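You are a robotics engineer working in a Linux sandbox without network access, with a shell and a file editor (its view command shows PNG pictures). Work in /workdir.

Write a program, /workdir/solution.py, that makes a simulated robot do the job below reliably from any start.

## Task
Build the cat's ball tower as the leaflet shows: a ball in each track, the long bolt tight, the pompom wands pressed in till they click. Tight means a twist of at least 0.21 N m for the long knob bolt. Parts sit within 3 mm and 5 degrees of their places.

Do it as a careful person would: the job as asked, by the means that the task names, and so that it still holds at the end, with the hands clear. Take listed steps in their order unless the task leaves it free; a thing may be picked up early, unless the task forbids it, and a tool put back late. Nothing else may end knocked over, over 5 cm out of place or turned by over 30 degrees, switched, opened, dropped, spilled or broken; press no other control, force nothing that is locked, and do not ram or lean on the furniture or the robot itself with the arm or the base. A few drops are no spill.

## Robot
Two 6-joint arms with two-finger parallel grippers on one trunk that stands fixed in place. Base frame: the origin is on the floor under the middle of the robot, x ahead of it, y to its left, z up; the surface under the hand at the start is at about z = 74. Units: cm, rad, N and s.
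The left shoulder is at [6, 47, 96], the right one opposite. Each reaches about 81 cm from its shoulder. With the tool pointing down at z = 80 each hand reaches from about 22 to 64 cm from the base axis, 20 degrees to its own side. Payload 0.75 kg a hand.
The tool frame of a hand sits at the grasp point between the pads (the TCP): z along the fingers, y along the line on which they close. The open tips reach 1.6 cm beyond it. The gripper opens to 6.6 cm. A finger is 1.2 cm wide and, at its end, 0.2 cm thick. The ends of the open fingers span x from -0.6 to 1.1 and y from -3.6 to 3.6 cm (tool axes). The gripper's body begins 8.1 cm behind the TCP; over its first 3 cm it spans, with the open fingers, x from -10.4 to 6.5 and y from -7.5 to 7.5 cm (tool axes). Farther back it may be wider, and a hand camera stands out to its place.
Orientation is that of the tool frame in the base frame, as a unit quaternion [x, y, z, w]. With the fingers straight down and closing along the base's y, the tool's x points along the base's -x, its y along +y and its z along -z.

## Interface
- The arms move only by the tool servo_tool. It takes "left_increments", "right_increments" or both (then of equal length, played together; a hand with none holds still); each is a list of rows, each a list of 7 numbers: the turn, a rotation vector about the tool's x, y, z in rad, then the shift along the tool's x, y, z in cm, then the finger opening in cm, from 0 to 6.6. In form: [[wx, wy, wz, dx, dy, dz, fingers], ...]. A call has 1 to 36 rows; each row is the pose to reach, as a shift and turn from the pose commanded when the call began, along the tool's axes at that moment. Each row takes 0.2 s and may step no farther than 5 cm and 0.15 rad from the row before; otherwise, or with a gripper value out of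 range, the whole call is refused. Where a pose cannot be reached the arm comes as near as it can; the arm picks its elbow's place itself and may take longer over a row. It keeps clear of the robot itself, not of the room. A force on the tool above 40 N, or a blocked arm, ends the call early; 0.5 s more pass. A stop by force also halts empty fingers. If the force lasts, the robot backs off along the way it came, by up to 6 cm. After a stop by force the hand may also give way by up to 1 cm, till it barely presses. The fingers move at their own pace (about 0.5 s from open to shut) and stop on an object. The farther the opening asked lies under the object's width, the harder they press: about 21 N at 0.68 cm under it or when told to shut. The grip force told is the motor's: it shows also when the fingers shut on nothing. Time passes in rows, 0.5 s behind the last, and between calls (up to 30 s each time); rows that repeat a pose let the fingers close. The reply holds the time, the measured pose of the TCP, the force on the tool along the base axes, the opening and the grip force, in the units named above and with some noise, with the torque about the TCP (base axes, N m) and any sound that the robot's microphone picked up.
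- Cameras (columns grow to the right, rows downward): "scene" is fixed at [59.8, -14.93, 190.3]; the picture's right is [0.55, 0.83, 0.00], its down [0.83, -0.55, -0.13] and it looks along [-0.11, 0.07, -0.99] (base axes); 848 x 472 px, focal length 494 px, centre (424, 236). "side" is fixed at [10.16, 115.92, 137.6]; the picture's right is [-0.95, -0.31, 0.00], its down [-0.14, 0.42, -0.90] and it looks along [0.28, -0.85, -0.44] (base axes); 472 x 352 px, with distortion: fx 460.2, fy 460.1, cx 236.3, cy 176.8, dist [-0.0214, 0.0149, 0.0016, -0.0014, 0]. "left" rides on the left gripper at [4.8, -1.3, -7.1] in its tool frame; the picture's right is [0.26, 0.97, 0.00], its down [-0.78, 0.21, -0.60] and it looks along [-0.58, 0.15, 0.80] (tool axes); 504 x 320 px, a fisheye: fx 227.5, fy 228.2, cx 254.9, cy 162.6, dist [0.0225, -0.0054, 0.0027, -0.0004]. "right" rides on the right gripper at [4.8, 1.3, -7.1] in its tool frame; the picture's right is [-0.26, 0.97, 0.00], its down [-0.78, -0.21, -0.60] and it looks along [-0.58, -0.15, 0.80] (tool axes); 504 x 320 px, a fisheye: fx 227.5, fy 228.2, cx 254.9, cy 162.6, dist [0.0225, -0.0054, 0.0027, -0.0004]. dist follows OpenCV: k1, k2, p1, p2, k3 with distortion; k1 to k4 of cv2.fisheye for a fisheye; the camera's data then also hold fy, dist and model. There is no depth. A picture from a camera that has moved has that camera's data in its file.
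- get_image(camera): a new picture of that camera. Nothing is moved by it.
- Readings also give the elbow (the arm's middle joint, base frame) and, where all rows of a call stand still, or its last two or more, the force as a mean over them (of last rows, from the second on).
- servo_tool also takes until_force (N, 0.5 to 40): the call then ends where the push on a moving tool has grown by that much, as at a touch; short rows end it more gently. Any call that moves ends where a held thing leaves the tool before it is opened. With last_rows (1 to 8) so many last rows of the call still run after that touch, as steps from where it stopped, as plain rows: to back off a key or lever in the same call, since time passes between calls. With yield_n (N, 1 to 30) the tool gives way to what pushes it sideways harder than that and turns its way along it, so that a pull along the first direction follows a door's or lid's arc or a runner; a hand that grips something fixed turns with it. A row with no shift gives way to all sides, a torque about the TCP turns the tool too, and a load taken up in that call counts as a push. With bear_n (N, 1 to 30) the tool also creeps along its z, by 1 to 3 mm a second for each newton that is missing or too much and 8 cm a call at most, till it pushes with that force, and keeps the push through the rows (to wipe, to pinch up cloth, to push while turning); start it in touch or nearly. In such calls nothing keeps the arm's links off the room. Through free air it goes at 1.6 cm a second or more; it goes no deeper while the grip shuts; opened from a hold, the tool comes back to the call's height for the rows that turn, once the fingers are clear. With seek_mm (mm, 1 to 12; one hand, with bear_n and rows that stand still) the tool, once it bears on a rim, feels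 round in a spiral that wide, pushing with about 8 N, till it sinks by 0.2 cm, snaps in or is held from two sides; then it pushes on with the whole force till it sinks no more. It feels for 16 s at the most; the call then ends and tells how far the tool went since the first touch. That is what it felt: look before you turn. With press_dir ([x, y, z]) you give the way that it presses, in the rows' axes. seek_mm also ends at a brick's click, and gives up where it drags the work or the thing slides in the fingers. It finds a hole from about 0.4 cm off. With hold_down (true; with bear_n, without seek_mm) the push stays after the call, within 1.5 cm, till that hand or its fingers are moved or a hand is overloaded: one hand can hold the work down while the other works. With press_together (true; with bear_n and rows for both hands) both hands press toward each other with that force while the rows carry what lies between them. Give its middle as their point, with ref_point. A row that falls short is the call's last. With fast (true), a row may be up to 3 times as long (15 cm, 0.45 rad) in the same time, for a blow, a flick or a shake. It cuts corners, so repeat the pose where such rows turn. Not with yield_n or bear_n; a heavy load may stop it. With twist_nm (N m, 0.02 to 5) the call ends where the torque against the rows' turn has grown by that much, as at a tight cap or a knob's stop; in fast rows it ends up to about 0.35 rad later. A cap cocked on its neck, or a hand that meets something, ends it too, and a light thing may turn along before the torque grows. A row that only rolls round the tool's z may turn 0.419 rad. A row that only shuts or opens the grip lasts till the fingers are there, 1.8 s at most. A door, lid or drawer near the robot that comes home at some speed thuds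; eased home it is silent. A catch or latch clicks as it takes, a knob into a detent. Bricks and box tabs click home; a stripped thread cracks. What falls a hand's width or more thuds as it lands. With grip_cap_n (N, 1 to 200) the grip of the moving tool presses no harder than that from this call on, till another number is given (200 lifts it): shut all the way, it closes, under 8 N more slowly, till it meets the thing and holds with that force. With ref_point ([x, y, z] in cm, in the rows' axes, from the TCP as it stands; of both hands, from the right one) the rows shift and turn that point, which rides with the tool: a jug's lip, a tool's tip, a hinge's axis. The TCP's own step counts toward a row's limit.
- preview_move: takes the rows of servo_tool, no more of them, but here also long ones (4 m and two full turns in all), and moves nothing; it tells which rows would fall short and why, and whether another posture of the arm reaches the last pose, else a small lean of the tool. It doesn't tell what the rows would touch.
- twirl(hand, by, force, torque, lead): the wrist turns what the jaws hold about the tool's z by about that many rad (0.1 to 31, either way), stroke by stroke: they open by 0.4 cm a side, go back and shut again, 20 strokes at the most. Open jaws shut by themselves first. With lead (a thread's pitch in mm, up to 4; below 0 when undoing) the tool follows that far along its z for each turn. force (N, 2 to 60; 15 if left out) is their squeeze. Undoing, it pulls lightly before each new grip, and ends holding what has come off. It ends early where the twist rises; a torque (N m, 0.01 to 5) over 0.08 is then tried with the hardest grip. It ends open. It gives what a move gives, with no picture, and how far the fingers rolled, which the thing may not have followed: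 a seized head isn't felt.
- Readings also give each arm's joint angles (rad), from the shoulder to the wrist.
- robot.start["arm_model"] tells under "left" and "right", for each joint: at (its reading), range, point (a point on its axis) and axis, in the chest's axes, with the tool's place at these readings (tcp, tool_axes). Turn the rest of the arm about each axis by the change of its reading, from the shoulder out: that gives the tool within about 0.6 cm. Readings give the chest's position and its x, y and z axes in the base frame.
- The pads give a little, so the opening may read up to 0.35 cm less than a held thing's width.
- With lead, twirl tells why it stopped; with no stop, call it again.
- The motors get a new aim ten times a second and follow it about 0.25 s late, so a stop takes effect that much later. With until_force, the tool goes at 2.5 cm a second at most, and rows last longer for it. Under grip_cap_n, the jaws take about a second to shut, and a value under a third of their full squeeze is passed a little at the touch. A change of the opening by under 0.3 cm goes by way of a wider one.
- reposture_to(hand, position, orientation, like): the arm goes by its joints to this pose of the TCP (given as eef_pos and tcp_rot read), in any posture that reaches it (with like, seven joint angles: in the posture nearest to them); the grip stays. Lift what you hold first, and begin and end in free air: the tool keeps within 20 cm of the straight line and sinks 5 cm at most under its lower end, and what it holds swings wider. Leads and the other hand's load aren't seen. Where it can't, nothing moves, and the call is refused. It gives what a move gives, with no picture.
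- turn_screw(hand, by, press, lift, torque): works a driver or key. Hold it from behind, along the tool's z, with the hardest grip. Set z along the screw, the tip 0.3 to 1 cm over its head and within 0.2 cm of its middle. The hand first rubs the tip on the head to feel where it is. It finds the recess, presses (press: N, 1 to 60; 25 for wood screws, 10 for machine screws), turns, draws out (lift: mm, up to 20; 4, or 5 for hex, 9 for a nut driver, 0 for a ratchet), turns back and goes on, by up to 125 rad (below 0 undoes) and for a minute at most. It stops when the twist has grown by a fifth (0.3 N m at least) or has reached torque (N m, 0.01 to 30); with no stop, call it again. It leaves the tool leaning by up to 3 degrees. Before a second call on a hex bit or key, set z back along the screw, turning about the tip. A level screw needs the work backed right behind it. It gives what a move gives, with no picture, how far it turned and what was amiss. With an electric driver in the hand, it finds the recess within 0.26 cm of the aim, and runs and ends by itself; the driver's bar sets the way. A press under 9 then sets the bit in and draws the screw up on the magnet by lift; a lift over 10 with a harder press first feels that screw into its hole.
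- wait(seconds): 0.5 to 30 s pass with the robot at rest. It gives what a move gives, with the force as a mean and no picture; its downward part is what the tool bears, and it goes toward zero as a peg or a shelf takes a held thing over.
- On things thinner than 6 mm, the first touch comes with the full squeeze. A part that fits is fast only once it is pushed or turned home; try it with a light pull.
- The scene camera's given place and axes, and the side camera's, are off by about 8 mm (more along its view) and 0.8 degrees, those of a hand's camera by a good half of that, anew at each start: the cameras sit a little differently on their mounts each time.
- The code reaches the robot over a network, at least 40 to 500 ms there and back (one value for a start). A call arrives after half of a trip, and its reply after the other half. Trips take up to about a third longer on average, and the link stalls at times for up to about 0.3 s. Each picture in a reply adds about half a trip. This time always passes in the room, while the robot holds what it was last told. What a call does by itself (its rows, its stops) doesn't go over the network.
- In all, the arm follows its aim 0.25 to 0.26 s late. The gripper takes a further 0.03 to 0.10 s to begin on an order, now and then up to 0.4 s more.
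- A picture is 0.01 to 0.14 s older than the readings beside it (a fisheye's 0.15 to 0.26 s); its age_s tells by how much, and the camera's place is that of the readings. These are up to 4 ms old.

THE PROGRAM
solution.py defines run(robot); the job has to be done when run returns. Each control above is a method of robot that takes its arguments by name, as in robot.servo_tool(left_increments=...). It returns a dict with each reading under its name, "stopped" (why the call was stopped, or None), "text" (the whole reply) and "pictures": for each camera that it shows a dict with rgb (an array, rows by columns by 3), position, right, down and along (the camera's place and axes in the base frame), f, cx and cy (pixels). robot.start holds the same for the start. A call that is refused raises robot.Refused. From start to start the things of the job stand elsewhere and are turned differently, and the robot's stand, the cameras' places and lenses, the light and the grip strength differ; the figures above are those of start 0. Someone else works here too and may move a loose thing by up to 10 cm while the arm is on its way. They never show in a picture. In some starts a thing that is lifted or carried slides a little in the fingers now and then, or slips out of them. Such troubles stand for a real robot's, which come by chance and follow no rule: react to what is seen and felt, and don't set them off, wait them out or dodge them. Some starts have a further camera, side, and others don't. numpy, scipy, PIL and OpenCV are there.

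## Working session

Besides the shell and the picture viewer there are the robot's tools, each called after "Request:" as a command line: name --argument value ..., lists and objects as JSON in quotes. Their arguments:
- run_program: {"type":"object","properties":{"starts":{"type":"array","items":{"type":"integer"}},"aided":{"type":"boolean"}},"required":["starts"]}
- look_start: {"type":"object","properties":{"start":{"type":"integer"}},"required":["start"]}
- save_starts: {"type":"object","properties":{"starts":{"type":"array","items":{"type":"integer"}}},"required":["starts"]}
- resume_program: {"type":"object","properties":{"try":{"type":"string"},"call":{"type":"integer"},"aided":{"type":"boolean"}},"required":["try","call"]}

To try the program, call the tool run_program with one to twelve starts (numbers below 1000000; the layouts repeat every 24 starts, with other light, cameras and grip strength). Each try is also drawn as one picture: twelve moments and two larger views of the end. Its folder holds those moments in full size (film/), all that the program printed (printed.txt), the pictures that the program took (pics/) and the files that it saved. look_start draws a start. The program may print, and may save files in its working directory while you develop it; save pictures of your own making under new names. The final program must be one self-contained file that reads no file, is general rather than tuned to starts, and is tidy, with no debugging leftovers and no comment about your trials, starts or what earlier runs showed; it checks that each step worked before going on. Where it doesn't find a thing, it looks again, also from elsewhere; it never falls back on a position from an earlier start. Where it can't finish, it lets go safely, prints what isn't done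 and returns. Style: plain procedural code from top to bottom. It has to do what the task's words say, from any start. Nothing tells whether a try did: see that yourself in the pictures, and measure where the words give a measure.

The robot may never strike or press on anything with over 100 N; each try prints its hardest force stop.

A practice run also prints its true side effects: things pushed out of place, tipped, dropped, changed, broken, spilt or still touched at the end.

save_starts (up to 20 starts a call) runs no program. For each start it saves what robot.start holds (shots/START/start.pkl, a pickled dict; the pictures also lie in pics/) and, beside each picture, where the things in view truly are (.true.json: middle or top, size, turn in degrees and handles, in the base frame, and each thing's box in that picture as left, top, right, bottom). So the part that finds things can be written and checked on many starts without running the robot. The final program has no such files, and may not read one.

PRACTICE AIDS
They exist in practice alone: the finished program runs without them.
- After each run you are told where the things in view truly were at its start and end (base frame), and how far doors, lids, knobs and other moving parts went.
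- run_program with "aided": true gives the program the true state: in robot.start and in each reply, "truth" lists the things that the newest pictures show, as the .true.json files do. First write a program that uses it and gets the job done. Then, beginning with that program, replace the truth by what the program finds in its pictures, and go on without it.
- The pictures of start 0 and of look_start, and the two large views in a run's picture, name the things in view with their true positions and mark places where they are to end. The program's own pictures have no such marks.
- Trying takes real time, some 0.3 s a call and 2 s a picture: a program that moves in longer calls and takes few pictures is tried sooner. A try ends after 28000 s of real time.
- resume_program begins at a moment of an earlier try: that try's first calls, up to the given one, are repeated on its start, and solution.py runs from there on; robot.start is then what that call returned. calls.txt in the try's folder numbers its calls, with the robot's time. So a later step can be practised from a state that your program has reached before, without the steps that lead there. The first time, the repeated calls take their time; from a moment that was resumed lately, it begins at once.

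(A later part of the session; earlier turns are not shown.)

```bash
cd /workdir && cat src/h_fit.py
```

```text
# ---------------------------------------------------------------- guiding a part by sight
# Poses named X, goal or place are in the tower's frame, whose origin is the middle of the base's top.
# Each arm keeps the tower's pose as it follows from that arm's own readings.

def part_now(hand):
    return inverse(ARMS[hand]["tower"]) @ ARMS[hand]["tool"] @ ARMS[hand]["load"]["grip"]


def tool_for(hand, X):
    return ARMS[hand]["tower"] @ X @ inverse(ARMS[hand]["load"]["grip"])


def sight(robot, hand):
    """Measures with a hand's own camera where its part is."""
    arm, load = ARMS[hand], ARMS[hand]["load"]
    cam, inward = look(robot, hand), inverse(arm["tower"])
    foot = apply(inward @ arm["tool"], foot_of(hand))
    if foot[2] < top_disc()["place"][2, 3] - 0.15:
        cover_part(cam, "sunk end", arm["tool"] @ pose(foot_of(hand), load["grip"][:3, :3]))
    if not out_of_sight(foot + 0.5 * UP, apply(inward, [cam["T"][:3, 3]]))[0]:
        see_load(cam, hand)
    see_tower(hand, cam, [(load["kind"], arm["tool"] @ load["grip"], 2)])
    note_part(hand)  # dev


def viewpoints(hand, marks, busy):
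    """Poses from which a free hand sees these points while the other works at the poses busy, and their costs."""
    arm, worker, count = ARMS[hand], ARMS[other(hand)], 8000
    heading, rise, distance, roll = DICE.uniform([0, 22 * DEG, 20, 0], [2 * np.pi, 52 * DEG, 38, 2 * np.pi], (count, 4)).T
    eyes = marks[0] + distance[:, None] * (level(heading) * np.cos(rise)[:, None] + UP * np.sin(rise)[:, None])
    along = unit(unit(marks - eyes[:, None]).mean(1) + DICE.normal(0, 0.14, (count, 3)))
    right = unit(np.cross(along, UP))
    right = right * np.cos(roll)[:, None] + np.cross(along, right) * np.sin(roll)[:, None]
    views = np.tile(np.eye(4), (count, 1, 1))
    views[:, :3] = np.stack([right, np.cross(along, right), along, eyes], 2)
    tools = views @ inverse(arm["mount"])
    in_sight = sample(arm["eye"]["free"], project(arm["eye"], (marks - tools[:, None, :3, 3]) @ tools[:, :3, :3]))
    cost = 0.2 * distance + ((rise - 36 * DEG) / (12 * DEG)) ** 2 + 10 * (2 - in_sight.mean(1) - in_sight[:, 0])
    keep = np.argsort(cost + strain(hand, tools))[:900]
    tools, eyes, cost = tools[keep], eyes[keep], cost[keep]

    body = np.concatenate([placed(busy, hand_spheres(worker["gap"])[3::4]), placed(busy, PALM), link_spheres(other(hand), busy)], 1)
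    load = placed(busy @ worker["load"]["grip"], part_spheres(worker["load"]["kind"]))
    own = np.concatenate([placed(tools, hand_spheres(6.6)[::4]), placed(tools, PALM), link_spheres(hand, tools)], 1)
    apart = np.minimum(between(own, np.vstack([*body, *load])), room_for(hand, tools, 6.6) + 1)
    lines = eyes[:, None] + (marks[0] - eyes[:, None]) * np.linspace(0, 0.8, 12)[:, None]
    hidden = between(np.concatenate([lines, 0 * lines[..., :1]], 2), body[-1])
    cost += effort(hand, tools, 6.6) + np.where(apart > 3, 0.5 * np.maximum(6 - apart, 0) ** 2, np.inf)
    if not np.isfinite(cost.min()):
        raise Trouble("the free hand finds no place to watch from")
    return tools, cost + np.maximum(3.5 - hidden, 0) ** 2


def watch(robot, hand, margin, viewpoint=None):
    """A picture of this hand's part by the other hand, in the tower's frame; taken from a new viewpoint if one is given."""
    arm, load, watcher = ARMS[hand], ARMS[hand]["load"], ARMS[other(hand)]
    if viewpoint is not None:
        watcher.update(opening=6.6, tower=WORLD["tower"])
        travel(robot, other(hand), viewpoint)
        note("view", apply(inverse(WORLD["tower"]), (viewpoint @ watcher["mount"])[:3, 3]))  # dev
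    # Blur makes a bright disc look larger, and so nearer, unless its edges are sought in linear light.
    cam = dict(look(robot, other(hand)), gamma=2.2 if load["kind"] in DISCS else 1.0)
    part, free = watcher["tower"] @ part_now(hand), cam["free"].copy()
    cover_fingers(cam, part @ inverse(load["grip"]), arm["gap"])
    cover_spheres(cam, placed(part @ inverse(load["grip"]), PALM), 0.3)
    see_tower(other(hand), cam, [(load["kind"], part, margin)], viewpoint is None)
    return dict(cam, T=inverse(watcher["tower"]) @ cam["T"], free=free if load["kind"] == "bolt" else cam["free"])


def watch_disc(robot, hand, span=0.5):
    """Measures with the other hand's camera where this hand's disc is."""
    arm, load = ARMS[hand], ARMS[hand]["load"]
    cam = watch(robot, hand, int(3 + 6 * span))
    X, quality = see_part(cam, load["kind"], part_now(hand), span, 5 * DEG)
    X, quality = best_of((X, quality), fit_disc(cam, X, load["kind"], 1.5))
    if quality < 0.4:
        raise Trouble(f"the {load['kind']} is not to be seen over the tower")
    R = arm["tower"][:3, :3] @ X[:3, :3]
    part = pose(apply(arm["tool"], PINCH) - R @ apply(inverse(load["grip"]), PINCH), R)
    load["grip"], arm["tower"] = inverse(arm["tool"]) @ part, part @ inverse(X)
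    note_part(hand)  # dev


def watch_bolt(robot, hand, span=0.4):
    """Measures where the bolt is: its own hand sees how the fingers stand to the tower, the other sees it from the side."""
    arm, load = ARMS[hand], ARMS[hand]["load"]
    rim = apply(inverse(arm["tool"]) @ arm["tower"] @ top_disc()["place"], circle(0 * UP, SHAPES["roof"][0][0], 36, "", 0)[0])
    if sample(arm["eye"]["free"], project(arm["eye"], rim)).mean() > 0.2:
        sight(robot, hand)
    cam = watch(robot, hand, int(3 + 6 * span))
    hole = apply(top_disc()["place"], SHAPES["roof"][1][2] * UP)
    cover_spheres(cam, [(*apply(inverse(arm["tower"]) @ arm["tool"], PINCH), 1.0), (*hole, 0.5)], 0)
    T, quality = see_rod(dict(cam, T=arm["tower"] @ cam["T"]), "bolt", arm["tool"], load["grip"], span)
    in_view = sample(cam["free"], project(cam, apply(inverse(arm["tower"]) @ T, BOLT_AXIS))).mean()
    note("  in view", in_view)  # dev
    if quality * min(2 * in_view, 1) < 0.35:
        raise Trouble("the bolt is not to be seen over the tower")
    grip = inverse(arm["tool"]) @ T
    if apply(part_now(hand), SHAPES["bolt"][0][1] * UP)[2] < hole[2] + 1.0:
        # So near the hole the tip cannot be told from it, and the bolt counts as not having slid.
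        grip = grip @ pose(UP * (apply(inverse(grip), PINCH) - apply(inverse(load["grip"]), PINCH)))
    load["grip"] = grip
    note("  grip", apply(inverse(load["grip"]), PINCH), load["grip"][:3, 2])  # dev
    note_part(hand)  # dev


def see_knob(hand, cam, place, highest):
    """The middle of the knob of the bolt in the tower, up to this height over its place; None where there is no knob."""
    def paleness(shifts):
        side = 1.5 * level(bearing((cam["T"] - T)[:3, 3]) + np.linspace(-0.8, 0.8, 7)) + T[:3, 3]
        return np.maximum(sample(cam["rgb"], project(cam, side + shifts[:, None])).max(2).mean(1) - 55, 0) / 120

    arm, model = ARMS[hand], part_model("knob")
    see_tower(hand, cam, [("knob", arm["tower"] @ raised(place, height), 4) for height in (0, 1)])
    T = arm["tower"] @ place
    shifts = grid(1.2, 0.2, np.arange(-0.4, highest, 0.2))
    shifts = shifts[length(shifts[:, :2]) < 0.35 + 0.06 * shifts[:, 2]]
    scores = match(cam, T, model, shifts, 0.3) - paleness(shifts) - 0.15 * (shifts[:, 2] > 2.5)
    shifts = shifts[scores.argmax()] + grid(0.3, 0.06, np.linspace(-0.3, 0.3, 9))
    scores = agreement(cam, T, model, shifts) + match(cam, T, model, shifts, 0.15) - paleness(shifts)
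    scores -= length(shifts[:, :2]) / (3 + np.abs(shifts[:, 2]))
    keep_fit(cam, "knob", shifted(T, shifts[scores.argmax()]), scores.max(), T)  # dev
    return T[:3, 3] + shifts[scores.argmax()] if scores.max() > 0.7 else None


def clicked():
    """Whether the present part has been heard to snap in, and not to pop out again."""
    sounds = " ".join(SOUNDS)
    return max(sounds.rfind("snap"), sounds.rfind("click")) > sounds.rfind("pop")


def seated(hand, cam, kind, goal, still=False):
    """Whether a hand's picture shows a part that has been let go in its place."""
    arm = ARMS[hand]
    see_tower(hand, cam, [(kind, arm["tower"] @ goal, 6)], still)
    cam = dict(cam, T=inverse(arm["tower"]) @ cam["T"])
    for thing in things("built", kind):
        if length((thing["place"] - cam["T"])[:3, 3]) < length((goal - cam["T"])[:3, 3]):
            cover_part(cam, kind, thing["place"])
    X, quality = best_of(*(see_part(cam, kind, raised(goal, height), 0.2) for height in (0, PIN)))
    offset, tilt, way = (X - goal)[:3, 3], np.arccos(min(X[2, 2], 1)) / DEG, unit((goal - cam["T"])[:3, 3])
    offset -= (0.65 if kind in DISCS else 1) * (offset @ way) * way
    note("seat", kind, (X - goal)[:3, 3], length(offset), tilt, quality)  # dev
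    return quality > 0.45 and length(offset) < 0.3 and tilt < (2.5 if kind in DISCS else 6)


def ball_in_track(robot, place):
    """Whether the scene camera shows a red patch of a ball's size anywhere along the top track."""
    survey(robot)
    patch = np.vstack([0 * UP, level(np.arange(8) * np.pi / 4)])
    centres = np.vstack([circle(place[2, 3] * UP, place[0, 3] + out, 120, "", 0)[0] for out in (-0.5, 0, 0.5)])
    red = sample(cue(WORLD["view"], "red"), project(WORLD["view"], apply(WORLD["tower"], centres[:, None] + patch)))
    note("ball score", np.percentile(red, 30, axis=1).max())  # dev
    return np.percentile(red, 30, axis=1).max() > 1.5


def in_place(robot, kind, place):
    """Takes a fresh look at whether a part is in its place."""
    if kind == "wand":
        return clicked()
    if kind in ("ball", "bolt"):
        return (ball_in_track if kind == "ball" else sink_bolt)(robot, place)
    point = apply(WORLD["tower"], place[:3, 3])
    hand = nearest_hand(point)
    short = (13 if kind in DISCS else 3) * level(bearing(point - ARMS[hand]["shoulder"]))
    cam = look_down(robot, hand, point - short, 9, 25)
    return cam is not None and seated(hand, cam, kind, place)


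# ---------------------------------------------------------------- fitting parts

def hover(robot, hand, goal, height):
    ARMS[hand]["tower"], WORLD["brought"] = WORLD["tower"], True
    travel(robot, hand, tool_for(hand, raised(goal, height)))


def height_over(hand, goal):
    return part_now(hand)[2, 3] - goal[2, 3]


def foot_of(hand):
    """The middle of the part's lower end, in the tool's frame."""
    load = ARMS[hand]["load"]
    return apply(load["grip"], SHAPES[load["kind"]][0][1] * UP)


def steer(robot, hand, X, within):
    adjust(robot, hand, tool_for(hand, X), foot_of(hand), within)


def lower(robot, hand, X, stride=0.12):
    """Inches the part down to this pose, slowly while it is off its line, and no more than a light push where it is stopped."""
    tool, foot = tool_for(hand, X), foot_of(hand)
    way, trace = 0.5 - miss_at(hand, tool, foot)[2], []
    for _ in range(22):
        miss = miss_at(hand, tool, foot)
        trace.append("%.1f/%.1f" % (10 * length(miss[:2]), -10 * miss[2]))  # dev
        if miss[2] > -0.04 or way < 0 or resting(hand):
            break
        miss[2] = -stride * np.clip(2 - length(miss[:2]) / (0.8 * stride), 0.2, 1)
        way += miss[2]
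        inch(robot, hand, miss, foot)
    note("lower", *trace)  # dev


def bear_down(robot, hand, way, force):
    """Goes straight down by the way that is left, and pushes there with this force."""
    tool = ARMS[hand]["tool"]
    path = joints(hand, np.array([raised(tool, -max(way, 0) * share) for share in (0.35, 0.7, 1, 1, 1)]))
    return follow(robot, hand, path, -force * np.linspace(0.2, 1, 5)[:, None] * UP, free=False, until_force=40)


def thread_pins(robot, hand, goal, measure):
    """Lowers a part from just above its place until pins and holes have met."""
    def offset():
        return miss_at(hand, tool_for(hand, shifted(goal, error)), foot_of(hand))

    arm, kind, error = ARMS[hand], ARMS[hand]["load"]["kind"], np.zeros(3)
    for attempt in range(8):
        for again in range(3):
            if again or attempt:
                glide(robot, hand, tool_for(hand, shifted(goal, (PIN + 1.8) * UP + error)), 1.5)
            steer(robot, hand, shifted(goal, (PIN + 0.55) * UP + error), 0.3)
            measure(robot, hand)
            shoulder_sinking = arm["play"][1] > 0
            if length(offset() * [1, 1, 0, 12, 12, 6]) < 0.55 and shoulder_sinking:
                break
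        aside = error + level(attempt * 2.4) * 0.2 * (attempt > 1)
        lower(robot, hand, shifted(goal, aside + (PIN - 0.5) * UP))
        if kind == "wand" and clicked():
            return
        measure(robot, hand)
        over = height_over(hand, goal) - PIN
        upright = part_now(hand)[2, 2] > np.cos((5 if kind in DISCS else 14) * DEG)
        if over < -0.22 and length(offset()[:2]) < 0.8 and upright:
            note("threaded", kind, attempt)  # dev
            return
        # The part stands on top of its place, so what it seems to be off in height is an error along the line of sight.
        seer = arm if measure is sight else ARMS[other(hand)]
        way = apply(goal, SHAPES[kind][0][1] * UP) - (inverse(seer["tower"]) @ seer["tool"] @ seer["mount"])[:3, 3]
        over -= 2 * length(part_now(hand)[:2, 2]) * (kind in DISCS)
        error = 0.75 * np.clip(over * way / min(way[2], -2), -0.5, 0.5) * [1, 1, 0]
        note("  error", error)  # dev
        glide(robot, hand, raised(arm["tool"], 1.8), 1.0)
        measure(robot, hand)
    raise Trouble(f"the {kind} does not go into its place")


def fit_post(robot, kind, place):
    hand, goal = fetch(robot, kind, place)
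    hover(robot, hand, goal, 5.5)
    sight(robot, hand)
    thread_pins(robot, hand, goal, sight)
    bear_down(robot, hand, height_over(hand, goal), 6)
    relax(robot, hand)
    let_go(robot, hand)
    return seated(hand, look(robot, hand), kind, goal)


def fit_wand(robot, kind, place):
    """Sets a wand into its hole and presses it in till it clicks."""
    hand, goal = fetch(robot, kind, place)
    hover(robot, hand, goal, 5.5)
    sight(robot, hand)
    thread_pins(robot, hand, goal, sight)
    for force in (4, 8, 12, 16):
        if not clicked():
            bear_down(robot, hand, height_over(hand, goal), force)
            note_part(hand, "pushed")  # dev
    relax(robot, hand, 0.3)
    if not clicked():
        raise Trouble("the wand does not click in")
    let_go(robot, hand)
    return clicked()


def fit_ball(robot, kind, place):
    hand, goal = fetch(robot, kind, place)
    hover(robot, hand, goal, 5.0)
    sight(robot, hand)
    steer(robot, hand, raised(goal, 1.8), 0.3)
    sight(robot, hand)
    steer(robot, hand, raised(goal, 0.2), 0.2)
    let_go(robot, hand)
    return ball_in_track(robot, place)


def fit_disc_on_posts(robot, kind, place):
    hand, goal = fetch(robot, kind, place)
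    hover(robot, hand, goal, 9.0)
    radius = SHAPES[kind][0][0]
    marks = np.vstack([0 * UP, circle(0 * UP, radius, 12, "", 0)[0], circle(-5 * UP, radius + 1.5, 12, "", 0)[0]])
    busy = np.array([tool_for(hand, raised(goal, height)) for height in (9, 6, 3, 0)])
    tools, costs = viewpoints(other(hand), apply(WORLD["tower"] @ goal, marks), busy)
    watch(robot, hand, 12, tools[costs.argmin()])
    glide(robot, hand, tool_for(hand, raised(goal, 4.0)))
    watch_disc(robot, hand, 2.5)
    steer(robot, hand, raised(goal, 3.0), 0.5)
    thread_pins(robot, hand, goal, watch_disc)
    bear_down(robot, hand, height_over(hand, goal), 8 if kind == "roof" else 1)
    if kind == "roof":
        # The pins have play, and the knob will drag the roof the other way.
        turn_about(robot, hand, ARMS[hand]["tower"][:3, 3], 2 * DEG)
    relax(robot, hand)
    let_go(robot, hand)
    return seated(other(hand), look(robot, other(hand)), kind, goal, True)


def fit_bolt(robot, kind, place):
    """Feeds the bolt through the roof as far as the fingers can follow, and lets it slide on down."""
    hand, goal = fetch(robot, kind, place)
    mouth = raised(goal, SHAFT - PIN)
    tip, along = apply(mouth, SHAPES[kind][0][1] * UP), (mouth @ inverse(ARMS[hand]["load"]["grip"]))[:3, 2]
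    steeper = unit(level(bearing(along)) - 0.9 * UP)
    hover(robot, hand, pose(tip - 7 * steeper, swing(along, steeper)) @ pose(-tip) @ mouth, PIN)
    sight(robot, hand)
    steer(robot, hand, shifted(mouth, (PIN + 1.2) * UP - 3 * along), 0.5)
    marks = np.vstack([np.outer([0, -1, 1, 2, 3, 18, 19, 20, 21], UP), circle(-2.2 * UP, 7, 10, "", 0)[0]])
    busy = np.array([ARMS[hand]["tool"]] + [tool_for(hand, raised(mouth, height)) for height in (5, -2, 1.5)])
    marks = np.vstack([apply(goal, marks), apply(part_now(hand), BOLT_AXIS)])
    tools, costs = viewpoints(other(hand), apply(WORLD["tower"], marks), busy)
    ways = unit((tools @ ARMS[other(hand)]["mount"] - WORLD["tower"])[:, :2, 3])
    watch(robot, hand, 12, tools[(costs + 2 / (0.01 + (ways @ busy[0, :2, 1]) ** 2)).argmin()])
    watch_bolt(robot, hand, 1.6)
    glide(robot, hand, tool_for(hand, raised(mouth, PIN + 2.0)), 1.5)
    watch_bolt(robot, hand, 0.64)
    thread_pins(robot, hand, mouth, watch_bolt)
    lowest = BOLT_RELEASE - apply(inverse(ARMS[hand]["load"]["grip"]), PINCH)[2]
    X = part_now(hand)
    lower(robot, hand, raised(X, lowest - height_over(hand, goal)), 0.25)
    if height_over(hand, goal) > SHAFT - 1.3:
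        raise Trouble("the bolt does not go through the roof")
    relax(robot, hand)
    WORLD["things"].append({"kind": "mast", "state": "fixed", "T": WORLD["tower"] @ place})
    ARMS[hand]["load"] = None
    for opening in (1.0, 1.1, 1.1, 5.5):
        fingers(robot, hand, opening)
    glide(robot, hand, drawn_back(ARMS[hand]["tool"], 6), 1.8)
    return sink_bolt(robot, place)


def sink_bolt(robot, place):
    """Whether the bolt is down in the tower. Where its tip has caught on a disc, the knob is lifted, centred and let go."""
    hand = nearest_hand(WORLD["tower"][:3, 3])
    arm, misses = ARMS[hand], 0
    for attempt in range(10):
        cam = look_down(robot, hand, apply(WORLD["tower"], place[:3, 3]), 14 + 3 * misses, 45)
        knob = cam and see_knob(hand, cam, place, SHAFT - 1)
        seat = apply(arm["tower"], place[:3, 3])
        down = knob is not None and knob[2] - seat[2] < 2.5
        if knob is None or down or misses > 1:
            WORLD["things"] = [thing for thing in WORLD["things"] if thing["kind"] != "mast"]
            return down
        note("stuck", knob - seat)  # dev
        start, angle = plan_strokes(hand, knob, things("fixed", "mast"))
        grasp = pinching(0 * UP, rot_z(-angle * (attempt % 2)) @ start[:3, :3])
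        travel(robot, hand, drawn_back(pose(knob) @ grasp, 7))
        close_in(robot, hand, "knob", pose(knob), grasp, (0,))
        fingers(robot, hand, 0, grip_cap_n=10)
        misses += arm["gap"] < 2.5
        aside = (seat - knob) * [1, 1, 0] + 0.3 * level(attempt * 2.4) * (attempt > 1)
        glide(robot, hand, shifted(arm["tool"], aside + UP), 1.0, free=False)
        fingers(robot, hand, 6.6, grip_cap_n=200)
        glide(robot, hand, drawn_back(arm["tool"], 6), 1.8)
    raise Trouble("the bolt does not go through the discs")


def plan_strokes(hand, knob, skip):
    """The tool's pose on the knob at the start of a stroke, with as little lean as the reach allows, and the stroke's angle."""
    toward, best = bearing(knob - ARMS[hand]["shoulder"]), (np.inf, None, 0)
    for lean in range(0, 46, 5):
        for half in (45, 35, 25):
            tools = np.array([pinching(knob, aim(toward + turn * DEG, lean * DEG)) for turn in np.linspace(half, -half, 7)])
            cost = effort(hand, tools, 4.5, backs=(3,), skip=next(iter(skip), None)).max() + lean / 6 + 90 / half
            best = min(best, (cost, tools[0], 2 * half * DEG), key=lambda choice: choice[0])
    if not np.isfinite(best[0]):
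        raise Trouble("no hand can turn the bolt's knob")
    note("strokes", best[0], np.arccos(-best[1][2, 2]) / DEG, best[2] / DEG)  # dev
    return best[1:]


def grip_knob(robot, hand, place, R):
    """Shuts the fingers on the bolt's knob, lightly enough to slip before the thread suffers. Gives the knob's middle."""
    arm = ARMS[hand]
    for _ in range(3):
        knob = see_knob(hand, look(robot, hand), place, 2.5)
        if knob is None:
            raise Trouble("the bolt's knob is not to be seen")
        tool = pinching(knob + 0.2 * UP, R)
        near = length(miss_at(hand, tool, PINCH)[:3]) < 0.6
        adjust(robot, hand, tool, within=0.17)
        if near:
            break
    fingers(robot, hand, 0, grip_cap_n=30)
    if not 2.6 < arm["gap"] < 3.5:
        raise Trouble("the fingers missed the bolt's knob")
    return knob


def turn_about(robot, hand, centre, angle):
    """Turns the tool about the upright through a point, pressing so that the tower does not turn along."""
    tools = [pose(centre, rot_z(turn)) @ pose(-centre) @ ARMS[hand]["tool"] for turn in np.linspace(0, angle, 24)]
    path = paced(hand, joints(hand, np.array(tools)), 3.5)
    follow(robot, hand, path, np.tile(-4.5 * UP, (len(path), 1)), free=False)


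def read_twist(robot, hand):
    """The twist at the end of a stroke, beyond what the wrist's friction showed there while the bolt ran free."""
    arm, idle, readings = ARMS[hand], WORLD["idle twists"], []
    for again in range(3):
        if again:
            send(robot, hand, [arm["command"]])
        readings.append(arm["torque"] @ arm["tool"][:3, 2] / arm["tool"][2, 2])
        twist = np.mean(readings) - np.median(idle[:14] or readings)
        if twist < 0.12 or len(idle) < 3:
            idle += readings
            return np.clip(twist, 0, 0.12)
    note("readings", np.array(readings) - np.median(idle))  # dev
    return twist


def tighten_bolt(robot, place):
    """Screws the knob down in strokes that end in one posture, shorter ones as the twist rises.

    Once the fingers slip over the knob's ribs, the ends vary, as only a finger on a rib's flank shows the whole twist.
    """
    hand = nearest_hand(WORLD["tower"][:3, 3])
    arm = ARMS[hand]
    start, longest = plan_strokes(hand, apply(WORLD["tower"] @ place, 0.6 * UP), things("built", "bolt"))
    arm.update(opening=4.8, tower=WORLD["tower"])
    travel(robot, hand, drawn_back(start, 4))
    R, angle, twists, tight = start[:3, :3], longest, [0.0], False
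    for stroke in range(int(7 * 2 * np.pi / longest)):
        knob = grip_knob(robot, hand, place, R)
        turn_about(robot, hand, knob, -angle)
        twists.append(read_twist(robot, hand))
        twist = twists[-1]  # dev
        note("stroke", stroke, angle / DEG, "h", knob[2] - (arm["tower"] @ place)[2, 3], "tower", arm["tower"][:2, 3], bearing(arm["tower"][:3, 0]) / DEG, "idle", np.array(WORLD["idle twists"][-1:]), twist, arm["force"], [t["yaw"] for t in DEV.get("truth") or [] if t["name"] in ("long knob bolt", "tower roof", "ball tower base")])  # dev
        relax(robot, hand)
        fingers(robot, hand, 4.8, grip_cap_n=200)
        second, most = sorted(twists[-9:])[-2:]
        tight = most > TIGHT + 0.1 or second > TIGHT + 0.02
        if tight:
            break
        angle = np.clip((TIGHT + 0.13 - most) / TWIST_RISE, 22 * DEG, longest)
        slipping = most > 0.15 and twists[-1] < most
        R = rot_z(angle - longest + slipping * (stroke % 5) * 6 * DEG) @ start[:3, :3]
        glide(robot, hand, pinching(knob + 0.2 * UP, R), 4.4)
    glide(robot, hand, drawn_back(arm["tool"], 5), 1.8)
    if not tight:
        raise Trouble("the bolt does not get tight")
```

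```bash
cd /workdir && cat src/f_map.py; cat src/a_head.py
```

```text
# ---------------------------------------------------------------- the map of the table

CONVINCING = {"base": 0.5, "wide": 0.45, "narrow": 0.6, "roof": 0.6, "ball": 0.68, "wand": 0.68, "bolt": 0.55, "post": 0.72}


def part_model(kind):
    return lambda eye: outline(kind, eye, range(3))


def tower_outline(eye):
    """The edges in sight of all that is built, in the base's frame."""
    built = [thing for thing in things("built") if thing["kind"] != "ball"]
    discs = [thing for thing in built if thing["kind"] in DISCS]
    edges = []
    for thing in built:
        kind, place = thing["kind"], thing["place"]
        if kind == "bolt" or kind == "post" and place[2, 3] < discs[-1]["place"][2, 3]:
            continue
        own = outline(kind, apply(inverse(place), eye), range(3))
        for points, tangents, outward, name, reach in own[:1] if kind in DISCS and thing is not discs[-1] else own:
            edge = apply(place, points), tangents @ place[:3, :3].T, outward @ place[:3, :3].T, name, reach
            edges.append((edge, thing))
    points = np.vstack([edge[0] for edge, _ in edges])
    hidden = np.zeros(len(points), bool)
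    for thing in built:
        foreign = np.concatenate([np.full(len(edge[0]), owner is not thing) for edge, owner in edges])
        inward = inverse(thing["place"])
        for radius, bottom, top in SHAPES[thing["kind"]]:
            hidden |= foreign & pierces(apply(inward, eye), apply(inward, points), (radius + 0.08, bottom, top), 1.0)
    parts = np.split(hidden, np.cumsum([len(edge[0]) for edge, _ in edges])[:-1])
    return [only(edge, ~part) for (edge, _), part in zip(edges, parts)]


def move_tower(T):
    WORLD["tower"] = pose([*T[:2, 3], TABLE - SHAPES["base"][0][1]], rot_z(bearing(T[:3, 0])))
    for thing in things("built"):
        thing["T"] = WORLD["tower"] @ thing["place"]


def add_to_tower(kind, place):
    WORLD["things"].append({"kind": kind, "state": "built", "place": place, "T": WORLD["tower"] @ place})


def shift_map(shift):
    """A close look corrects the whole map, and in part the scene camera's place."""
    shift = np.array([*shift[:2], 0.0])
    WORLD["shift"] = np.clip(WORLD["shift"] + 0.5 * shift, -3.5, 3.5)
    WORLD["tower"], WORLD["table ends"] = shifted(WORLD["tower"], shift), WORLD["table ends"] + shift
    for thing in WORLD["things"] + [WORLD["view"]]:
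        thing["T"] = shifted(thing["T"], shift)


def turn_tower(cam, T):
    """Turns the tower's pose about its axis onto the holes and pegs in the picture."""
    def model(eye):
        return [edge for edge in tower_outline(eye) if edge[3] in ("dark", "white", "pink")]

    turns = [T @ pose(R=rot_z(angle * DEG)) for angle in range(-60, 61, 4)]
    scores = np.ravel([match(cam, turned, model, np.zeros((1, 3)), 0.25) + np.zeros(1) for turned in turns])
    return turns[scores.argmax()] if scores.max() > scores[15] + 0.15 else T


def see_tower(hand, cam, before=(), still=False):
    """Finds the tower in a hand's picture, near where that hand saw it last, and sets the hand level by it.

    Before it stand parts (kind, pose, margin in pixels). For a hand that has kept still, the tower can only have slid.
    """
    arm, view = ARMS[hand], dict(cam, free=cam["free"].copy())
    for part in before:
        cover_part(view, *part)
    guess = arm["tower"]
    spread = [0.3, 0.3, 0.002, 1e-4, 1e-4, DEG] if still else [2, 2, 2, DEG, DEG, 4 * DEG]
    T, quality = fit(view, guess, tower_outline, spread)
    for span, height, enough in ((3.5, 0.8, 0.7), (8.0, 1.6, 0.55)):
        if quality < enough:
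            rough = search(view, guess, tower_outline, span, 0.5, (0.0,) if still else (-height, 0.0, height))
            T, quality = best_of((T, quality), fit(view, rough, tower_outline, spread, reaches=(14, 10, 6, 4, 2)))
    if not still:
        T, quality = best_of((T, quality), fit(view, turn_tower(view, T), tower_outline, spread, reaches=(5, 3, 2)))
    keep_fit(cam, "tower", T, quality, guess)  # dev
    if quality < 0.4:
        raise Trouble("the tower is not where it was")
    if not still or length(step_to(guess, T) * [1, 1, 0, 0, 0, 3]) > 0.12:
        arm["tower"] = level_hand(hand, cam, T)


def scene_view(robot, name="scene"):
    cam = camera(listen(robot.get_image(camera=name))["pictures"][name])
    if name == "scene":
        cam["T"] = shifted(cam["T"], WORLD["shift"])
    for hand in HANDS:
        cover_arm(cam, hand, 1.0)
    keep_look(cam, name)  # dev
    return cam


def top_disc():
    return [thing for thing in things("built") if thing["kind"] in DISCS][-1]


def before_disc(cam, point, among):
    eye = cam["T"][:3, 3]
    return any(pierces(apply(inverse(disc["T"]), eye), apply(inverse(disc["T"]), [point]), SHAPES[disc["kind"]][0])[0]
               for disc in among if disc["kind"] in DISCS)


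def over_tower(cam, point):
    return before_disc(cam, point, things("built"))


def misgiving(cam, kind, T):
    """What speaks against a find: with a pompom a post is a wand's foot, and a ball of a dull red is a fold of cloth."""
    if kind == "post":
        return 0.25 * (sample(cue(cam, "pink"), project(cam, apply(T, np.outer([-1, 1], POMPOM_HEIGHT * UP)))).max() > 0.7)
    if kind == "ball":
        pixels = project(cam, sphere_edge(T[:3, 3], 0.9, cam["T"][:3, 3], "")[0])
        return np.clip(0.42 - np.median(sample(cue(cam, "red") * cam["rgb"][..., 0], pixels)) / 1000, 0, 0.2)
    return 0.0


def loose_in(cam, kind, area):
    """Loose things of a kind in a picture, on the table or left on top of the tower, the likeliest first."""
    top = top_disc()
    found = [pair for pair in spot(cam, kind, area) if not over_tower(cam, pair[1][:3, 3])]
    if kind != "ball":
        reach = 4 if kind in DISCS else SHAPES[top["kind"]][0][0]
        ground = top["T"][2, 3] + (3.5 if kind in DISCS else -GROOVE / 2)
        found += [(score - 0.06, T) for score, T in spot(cam, kind, around(top["T"][:3, 3], reach), ground)
                  if over_tower(cam, T[:3, 3])]
    found = [{"kind": kind, "state": "loose", "T": T, "score": score - misgiving(cam, kind, T)} for score, T in found]
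    return sorted(found, key=lambda thing: 0.025 * failures_at(thing) + 0.06 * failures_at(thing, "absences") - thing["score"])


def failures_at(thing, record="failures"):
    """How often taking a thing here has failed; or how often it was not even there at a close look."""
    return sum(kind == thing["kind"] and length((place - thing["T"][:3, 3])[:2]) < 2 for kind, place in WORLD[record])


def holders_in(cam, area):
    """The bolt's tall holder in the scene camera's picture or, till it is known, all bores that may be its top."""
    top = BOARD - SHAPES["tube"][0][1]
    if "tube pixel" in WORLD:
        return [{"kind": "tube", "state": "fixed", "T": pose(at_height(cam, WORLD["tube pixel"], top))}]
    return [{"kind": "tube", "state": "doubtful", "T": pose(point)} for point in spot_bores(cam, area, top)
            if not before_disc(cam, point, WORLD["things"])]


def survey(robot):
    """With both arms out of the way, maps the tower and all loose parts anew."""
    for hand in empty_first():
        park(robot, hand)
    cam = scene_view(robot)
    for span, step in ((2.5, 0.4), (14, 0.7)):
        rough = search(cam, WORLD["tower"], tower_outline, span, step)
        T, quality = fit(cam, rough, tower_outline, [2, 2, 0.3, 0.01, 0.01, 0.1], reaches=(4, 3, 2))
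        if quality > 0.6:
            move_tower(T)
            break
    keep_fit(cam, "tower", T, quality)  # dev
    WORLD["things"] = things("built") + things("fixed", "mast")
    WORLD["view"] = cam
    middle = WORLD["middle"] + WORLD["shift"]
    WORLD["table ends"] = TABLE_ENDS + middle * [1, 1, 0]
    WORLD["area"] = area = np.array([middle[0] - 26, middle[0] + 19, middle[1] - 64, middle[1] + 58])
    foot = spot_leaflet(cam, middle)
    if foot is not None:
        WORLD["things"].append({"kind": "leaflet", "state": "fixed", "T": pose(foot, rot_y(-75 * DEG)) @ pose([8, 0, 0])})
    for thing in things("built"):
        if thing["kind"] not in DISCS + ("ball",):
            cover_part(cam, thing["kind"], thing["T"], 1)
    uncovered = dict(cam, free=cam["free"].copy())
    for kind, count in COUNTS.items():
        wanted = count - len(things("built", kind))
        for k, thing in enumerate(loose_in(cam, kind, area)[:wanted + 2] if wanted else []):
            if k < wanted and thing["score"] > CONVINCING[kind]:
                WORLD["things"].append(thing)
                keep_fit(cam, kind, thing["T"], thing["score"], quiet=True)  # dev
                if kind not in DISCS:
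                    cover_part(cam, kind, thing["T"], 0)
            elif kind == "post" and thing["score"] > 0.66 and thing["T"][2, 2] > 0.9 and not on_tower(thing["T"]):
                WORLD["things"].append(dict(thing, state="doubtful"))
    WORLD["things"] += holders_in(uncovered, area)
    note("survey", {k: [int(100 * t["score"]) for t in things("loose", k)] for k in COUNTS}, len(things("doubtful")))  # dev


def look_down(robot, hand, point, distance, lean=5):
    """A picture of a place from above, or None where this hand cannot take one."""
    toward = bearing(point - ARMS[hand]["shoulder"])
    ways = np.array([(turn, each, more) for turn in (0, -30, 30) for each in (5, 15, 25, 35, 45) for more in (0, 6, 12, 18)])
    tools = np.array([drawn_back(pinching(point, aim(toward + turn * DEG, each * DEG)), distance + more)
                      for turn, each, more in ways])
    cost = effort(hand, tools, 6.6) + ((ways[:, 1] - lean) / 30) ** 2 + ways[:, 2] / 3
    if not np.isfinite(cost.min()):
        return None
    park(robot, other(hand))
    ARMS[hand].update(opening=6.6, tower=WORLD["tower"])
    travel(robot, hand, tools[cost.argmin()])
    return look(robot, hand)


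def nearest_hand(point):
    return min(HANDS, key=lambda hand: length(point - ARMS[hand]["shoulder"]))


def other_views(robot, area):
    """Pictures of the table from elsewhere: the side camera's if there is one, then the hands' all over it."""
    if "side" in robot.start["pictures"]:
        yield scene_view(robot, "side"), area
    for y in np.arange(area[2] + 14, area[3] - 8, 18):
        for x in (area[0] + 9, area[1] - 17):
            point = np.array([x, y, GROUND])
            cam = look_down(robot, nearest_hand(point), point, 20)
            if cam is not None:
                yield cam, np.clip(around(point, 18), area[[0, 0, 2, 2]], area[[1, 1, 3, 3]])


def hunt(robot, kind):
    """Looks from elsewhere for a part that the scene camera does not show clearly."""
    for thing in loose_in(WORLD["view"], kind, WORLD["area"])[:1]:
        if thing["score"] > 0.45 and not failures_at(thing):
            WORLD["things"].append(thing)
            return
    for cam, area in other_views(robot, WORLD["area"]):
        for thing in things("built") + things("loose"):
            if thing["kind"] not in DISCS:
                cover_part(cam, thing["kind"], thing["T"], 8)
        for thing in loose_in(cam, kind, area)[:1]:
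            if thing["score"] > CONVINCING[kind] - 0.1 and failures_at(thing) < 2:
                WORLD["things"].append(thing)
                return
    raise Trouble(f"no {kind} is to be seen")


def find_holder(robot):
    """Tells the bolt's tall holder, which the hands must keep clear of, from the low ones that look alike from above."""
    shifts, model = grid(2.5, 0.1), part_model("tube")
    for thing in sorted(things("doubtful", "tube"), key=lambda bore: bore["T"][0, 3] < WORLD["tower"][0, 3])[:6]:
        point = thing["T"][:3, 3]
        cam = look_down(robot, nearest_hand(point), point, 9, 20)
        if cam is not None:
            rough = shifted(thing["T"], shifts[agreement(cam, thing["T"], model, shifts).argmax()])
            T, quality = fit(cam, rough, model, [1, 1, 0.5, DEG, DEG, 0.1], reaches=(4, 3, 2))
            keep_fit(cam, "tube", T, quality, thing["T"])  # dev
            if quality > 0.52:
                WORLD["tube pixel"] = project(WORLD["view"], point)
                return


def find_base(robot):
    """Starts the map with the base, which each hand then measures from close by."""
    for hand in HANDS:
        park(robot, hand)
    area = np.array([25.0, 80.0, -60.0, 50.0])
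    score, T = spot(scene_view(robot), "base", area, TABLE)[0]
    views = other_views(robot, area)
    while score < CONVINCING["base"]:
        cam, part = next(views, (None, None))
        if cam is None:
            raise Trouble("no base is to be seen")
        score, T = spot(cam, "base", part, TABLE)[0]
    WORLD.update(things=[], middle=T[:3, 3] - WORLD["shift"])
    move_tower(T)
    add_to_tower("base", np.eye(4))
    survey(robot)
    near = nearest_hand(T[:3, 3])
    for hand in (other(near), near):
        cam = look_down(robot, hand, WORLD["tower"][:3, 3] - 8 * (hand != near) * unit(T[:3, 3] - ARMS[hand]["shoulder"]), 11)
        T, quality = fit_disc(cam, WORLD["tower"], "base", 6) if cam else (None, 0)
        keep_fit(cam, "base", T, quality, WORLD["tower"])  # dev
        if quality > 0.5:
            T = level_hand(hand, cam, T)
        elif hand == near:
            raise Trouble("the base's holes are not to be seen")
    shift_map(T[:3, 3] - WORLD["tower"][:3, 3])
    move_tower(T)


"""Builds the cat's ball tower.

Lengths are in cm, angles in rad unless named in degrees, and poses are 4 x 4 matrices in the base frame.
"""
from contextlib import suppress
from itertools import product

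import cv2
import numpy as np
from scipy import ndimage
from scipy.optimize import nnls
from scipy.spatial.distance import cdist
from scipy.spatial.transform import Rotation

HANDS = ("left", "right")
UP = np.array([0.0, 0.0, 1.0])
DEG = np.pi / 180
TABLE = 74.0
BOARD = 74.9
GROUND = (TABLE + BOARD) / 2

# Every thing is a stack of cylinders (radius, bottom, top) about its own z.
SHAPES = {
    "base": [(11.8, -2.8, 0.0)],
    "wide": [(10.0, -2.0, 0.0)],
    "narrow": [(8.6, -2.0, 0.0)],
    "roof": [(7.0, -2.2, 0.0), (1.5, 0.0, 1.4)],
    "post": [(0.51, -2.35, -1.45), (0.81, -1.45, 1.45), (0.51, 1.45, 2.35)],
    "ball": [(1.1, -1.8, 1.8), (1.8, -1.1, 1.1)],
    "bolt": [(0.27, -18.7, -0.8), (1.5, -0.8, 0.8)],
    "wand": [(0.51, -2.05, -1.15), (0.81, -1.15, 1.1), (0.35, 1.1, 4.8), (1.3, 4.8, 7.5)],
    "shaft": [(0.28, -18.7, -12.7), (0.28, -12.7, -6.7), (0.28, -6.7, -0.8)],
    "thread": [(0.29, -18.7, -15.8)],
    "sunk end": [(0.55, -0.1, 0.3)],
    "knob": [(1.5, -0.8, 0.8)],
    "tower": [(10.0, 0.0, 5.0), (8.6, 5.0, 10.0), (3.2, 10.0, 14.0)],
    "mast": [(2.3, 0.0, 16.0)],
    "tube": [(0.9, -8.5, 0.0)],
    "cup": [(0.9, -1.2, 0.0)],
    "leaflet": [(26.0, -2.0, 0.0)],
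}
DISCS = ("base", "wide", "narrow", "roof")
COUNTS = {"base": 1, "wide": 1, "narrow": 1, "roof": 1, "ball": 3, "wand": 3, "bolt": 1, "post": 9}
WIDTHS = {"wide": 0.4, "narrow": 0.4, "roof": 3.0, "ball": 3.6, "wand": 1.6, "bolt": 0.6, "post": 1.6}
HUB = {"base": 7.2, "wide": 5.4, "narrow": 4.0}
GROOVE, RIM, BEVEL = 1.5, 0.4, 0.08
PIN = 0.9
POST_RING = 2.4
WAND_RING = 5.0
BALL = 1.8
POMPOM, POMPOM_HEIGHT = 1.37, 6.15
SHAFT = 17.9
TIGHT = 0.21
# By how much the bolt's twist grows once the knob bears, in N m a rad.
TWIST_RISE = 0.17


# ---------------------------------------------------------------- geometry

def unit(v):
    v = np.asarray(v, float)
    return v / np.maximum(np.linalg.norm(v, axis=-1, keepdims=True), 1e-12)


def length(v):
    return np.linalg.norm(v, axis=-1)


def wrap(angle, period=2 * np.pi):
    return (angle + period / 2) % period - period / 2


def bearing(v):
    return np.arctan2(v[1], v[0])


def level(angle):
    angle = np.asarray(angle, float)
    return np.stack([np.cos(angle), np.sin(angle), 0 * angle], -1)


def rot_x(a):
    c, s = np.cos(a), np.sin(a)
    return np.array([[1, 0, 0], [0, c, -s], [0, s, c]])


def rot_y(a):
    c, s = np.cos(a), np.sin(a)
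    return np.array([[c, 0, s], [0, 1, 0], [-s, 0, c]])


def rot_z(a):
    c, s = np.cos(a), np.sin(a)
    return np.array([[c, -s, 0], [s, c, 0], [0, 0, 1]])


def rot(vector):
    return cv2.Rodrigues(np.array(vector, float))[0]


def rotvec(R):
    return Rotation.from_matrix(R[:3, :3]).as_rotvec()


def swing(a, b):
    """The shortest turn that takes direction a to direction b."""
    axis = np.cross(a, b)
    return rot(unit(axis) * np.arctan2(length(axis), np.dot(a, b)))


def pose(position=(0, 0, 0), R=None):
    T = np.eye(4)
    T[:3, 3] = position
    if R is not None:
        T[:3, :3] = R
    return T


def inverse(T):
    return np.linalg.inv(T)


def apply(T, points):
    return np.asarray(points, float) @ T[:3, :3].T + T[:3, 3]


def shifted(T, shift):
    return pose(T[:3, 3] + shift, T[:3, :3])


def raised(T, height):
    return shifted(T, height * UP)


def nudged(T, step):
    return pose(T[:3, 3] + step[:3], rot(step[3:]) @ T[:3, :3])


def step_to(A, B):
    return np.r_[B[:3, 3] - A[:3, 3], rotvec(B[:3, :3] @ A[:3, :3].T)]
```

```bash
cd /workdir && for d in runs/019_start*; do echo $d; grep -h "pick wand" $d/printed.txt | cut -c1-130; done
```

```text
runs/019_start120
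runs/019_start121
runs/019_start124
runs/019_start127
runs/019_start129
runs/019_start133
runs/019_start134
runs/019_start136
runs/019_start137
runs/019_start139
runs/019_start140
runs/019_start141
```

```bash
cd /workdir && cat tools/lg.sh; ls runs/019_start120 | head -20; for s in 120 121 124 127 129 133 134 136 137 139 140 141; do echo $s; sh tools/lg.sh 019_start$s 0 999999 200 | grep -E "pick wand|meeting" | awk '/pick wand/{f=1} f' | cut -c1-130; done
```

```text
# sh tools/lg.sh 011_start21 from to
awk -v a=$2 -v b=$3 '{n=substr($1,2)+0; if (n>=a && n<=b) print}' /workdir/runs/$1/log.txt | cut -c1-${4:-200}
calls.txt
film
film.png
fits.pkl
log.txt
looks.pkl
moves.pkl
pics
printed.txt
solution.py
states.pkl
120
[992 1781s] pick wand right [ 53.71 -22.52  76.57] 3.9 lean 38.0 z 0.55 
[1025 1830s] pick wand right [ 39.1  -44.76  76.59] 2.46 lean 30.0 z 0.55 
[1059 1883s] pick wand right [ 40.34 -56.42  76.51] 2.36 lean 30.0 z 0.55 
121
[742 1517s] pick wand right [ 56.01 -22.61  76.6 ] 13.81 lean 52.0 z 0.55 
[768 1578s] pick wand right [ 39.62 -22.19  75.38] 7.15 lean 108.0 z -0.9 lying
[779 1598s] meeting 8.07 [39.49 15.13 90.66]
[822 1677s] pick wand right [ 42.01 -52.97  76.56] 2.99 lean 38.0 z 0.55 
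[857 1741s] pick wand right [ 35.1  -38.04  76.6 ] 2.36 lean 30.0 z 0.55 
124
[749 1412s] pick wand right [ 53.61 -77.05  76.59] 2.03 lean 30.0 z 0.55 
[788 1477s] pick wand right [ 28.41 -66.92  76.62] 3.4 lean 30.0 z 0.55 
[826 1543s] pick wand right [ 60.53 -49.85  75.09] 12.08 lean 90.0 z 0.7 lying
[838 1563s] meeting 15.21 [38.17 10.43 85.41]
[855 1601s] meeting 9.52 [29.45 11.32 87.69]
[861 1617s] pick wand left [50.81  8.08 75.47] 21.02 lean 75.0 z 0.7 lying
[882 1659s] pick wand left [50.25  7.43 75.3 ] 11.31 lean 108.0 z -0.9 lying
[897 1682s] meeting 9.35 [29.15 -7.14 93.74]
127
[976 1490s] pick wand right [ 52.47 -21.57  76.59] 13.98 lean 52.0 z 0.55 
[982 1508s] pick wand right [ 41.62 -49.27  76.58] 10.28 lean 46.0 z 0.55 
[1018 1563s] pick wand right [ 45.8  -56.    76.51] 2.31 lean 30.0 z 0.55 
[1050 1608s] pick wand right [ 52.74 -22.91  76.59] 8.35 lean 30.0 z 0.55 
129
[864 1792s] pick wand right [ 50.91 -75.31  76.51] 2.14 lean 30.0 z 0.55 
[894 1852s] pick wand right [ 33.59 -22.92  76.53] 2.44 lean 30.0 z 0.55 
[930 1916s] pick wand right [ 33.59 -73.49  76.49] 2.41 lean 30.0 z 0.55 
133
[804 1300s] pick wand right [ 48.33 -48.1   76.6 ] 2.26 lean 30.0 z 0.55 
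[857 1364s] pick wand right [ 34.65 -69.82  76.58] 2.41 lean 30.0 z 0.55 
[892 1412s] pick wand right [ 28.31 -37.25  76.5 ] 2.64 lean 30.0 z 0.55 
134
[847 1394s] pick wand right [ 44.4  -54.49  76.53] 2.26 lean 30.0 z 0.55 
[888 1448s] pick wand right [ 46.45 -45.34  76.49] 2.42 lean 30.0 z 0.55 
[923 1494s] pick wand right [ 31.04 -48.42  76.5 ] 2.6 lean 30.0 z 0.55 
136
[816 1480s] pick wand right [ 60.77 -68.95  76.52] 1.83 lean 30.0 z 0.55 
[847 1530s] pick wand right [ 42.28 -47.33  75.46] 10.86 lean 46.0 z 0.55 lying
[879 1585s] pick wand right [ 52.54 -53.79  75.37] 12.57 lean 60.0 z 0.7 lying
[894 1612s] pick wand right [ 52.44 -53.69  75.4 ] 19.42 lean 52.0 z 0.55 lying
[908 1635s] meeting 12.24 [48.12  6.71 90.99]
[925 1667s] meeting 9.79 [44.04  6.84 95.36]
[940 1722s] pick wand left [62.07 20.17 75.38] 7.83 lean 108.0 z -0.9 lying
[953 1742s] meeting 10.81 [42.94  5.47 87.78]
[979 1795s] pick wand left [83.19 36.96 75.24] 100.0 lean lying
[984 1810s] pick wand left [80.87 27.46 75.23] 100.0 lean lying
[1072 1983s] pick wand left [85.15 25.6  75.27] 100.0 lean lying
137
[838 1348s] pick wand right [ 49.78 -38.91  76.48] 2.31 lean 30.0 z 0.55 
[869 1390s] pick wand right [ 29.77 -71.52  76.49] 2.99 lean 30.0 z 0.55 
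[906 1445s] pick wand right [ 26.71 -55.61  76.48] 9.32 lean 30.0 z 0.55 
139
[747 1403s] pick wand right [ 42.48 -57.9   76.54] 2.25 lean 30.0 z 0.55 
[785 1465s] pick wand right [ 49.76 -28.37  76.53] 1.98 lean 30.0 z 0.55 
[819 1518s] pick wand right [ 29.99 -40.24  76.55] 2.55 lean 30.0 z 0.55 
140
[769 1356s] pick wand right [ 51.53 -55.09  76.56] 10.12 lean 46.0 z 0.55 
[805 1415s] pick wand right [ 31.9  -36.39  76.55] 2.51 lean 30.0 z 0.55 
[836 1464s] pick wand right [ 44.77 -53.85  76.56] 2.26 lean 30.0 z 0.55 
141
[865 1416s] pick wand right [ 57.53 -63.06  76.55] 1.96 lean 30.0 z 0.55 
[902 1467s] pick wand right [ 38.08 -69.23  76.51] 2.43 lean 30.0 z 0.55 
[936 1517s] pick wand right [ 30.6  -39.79  76.53] 2.55 lean 30.0 z 0.55 
```

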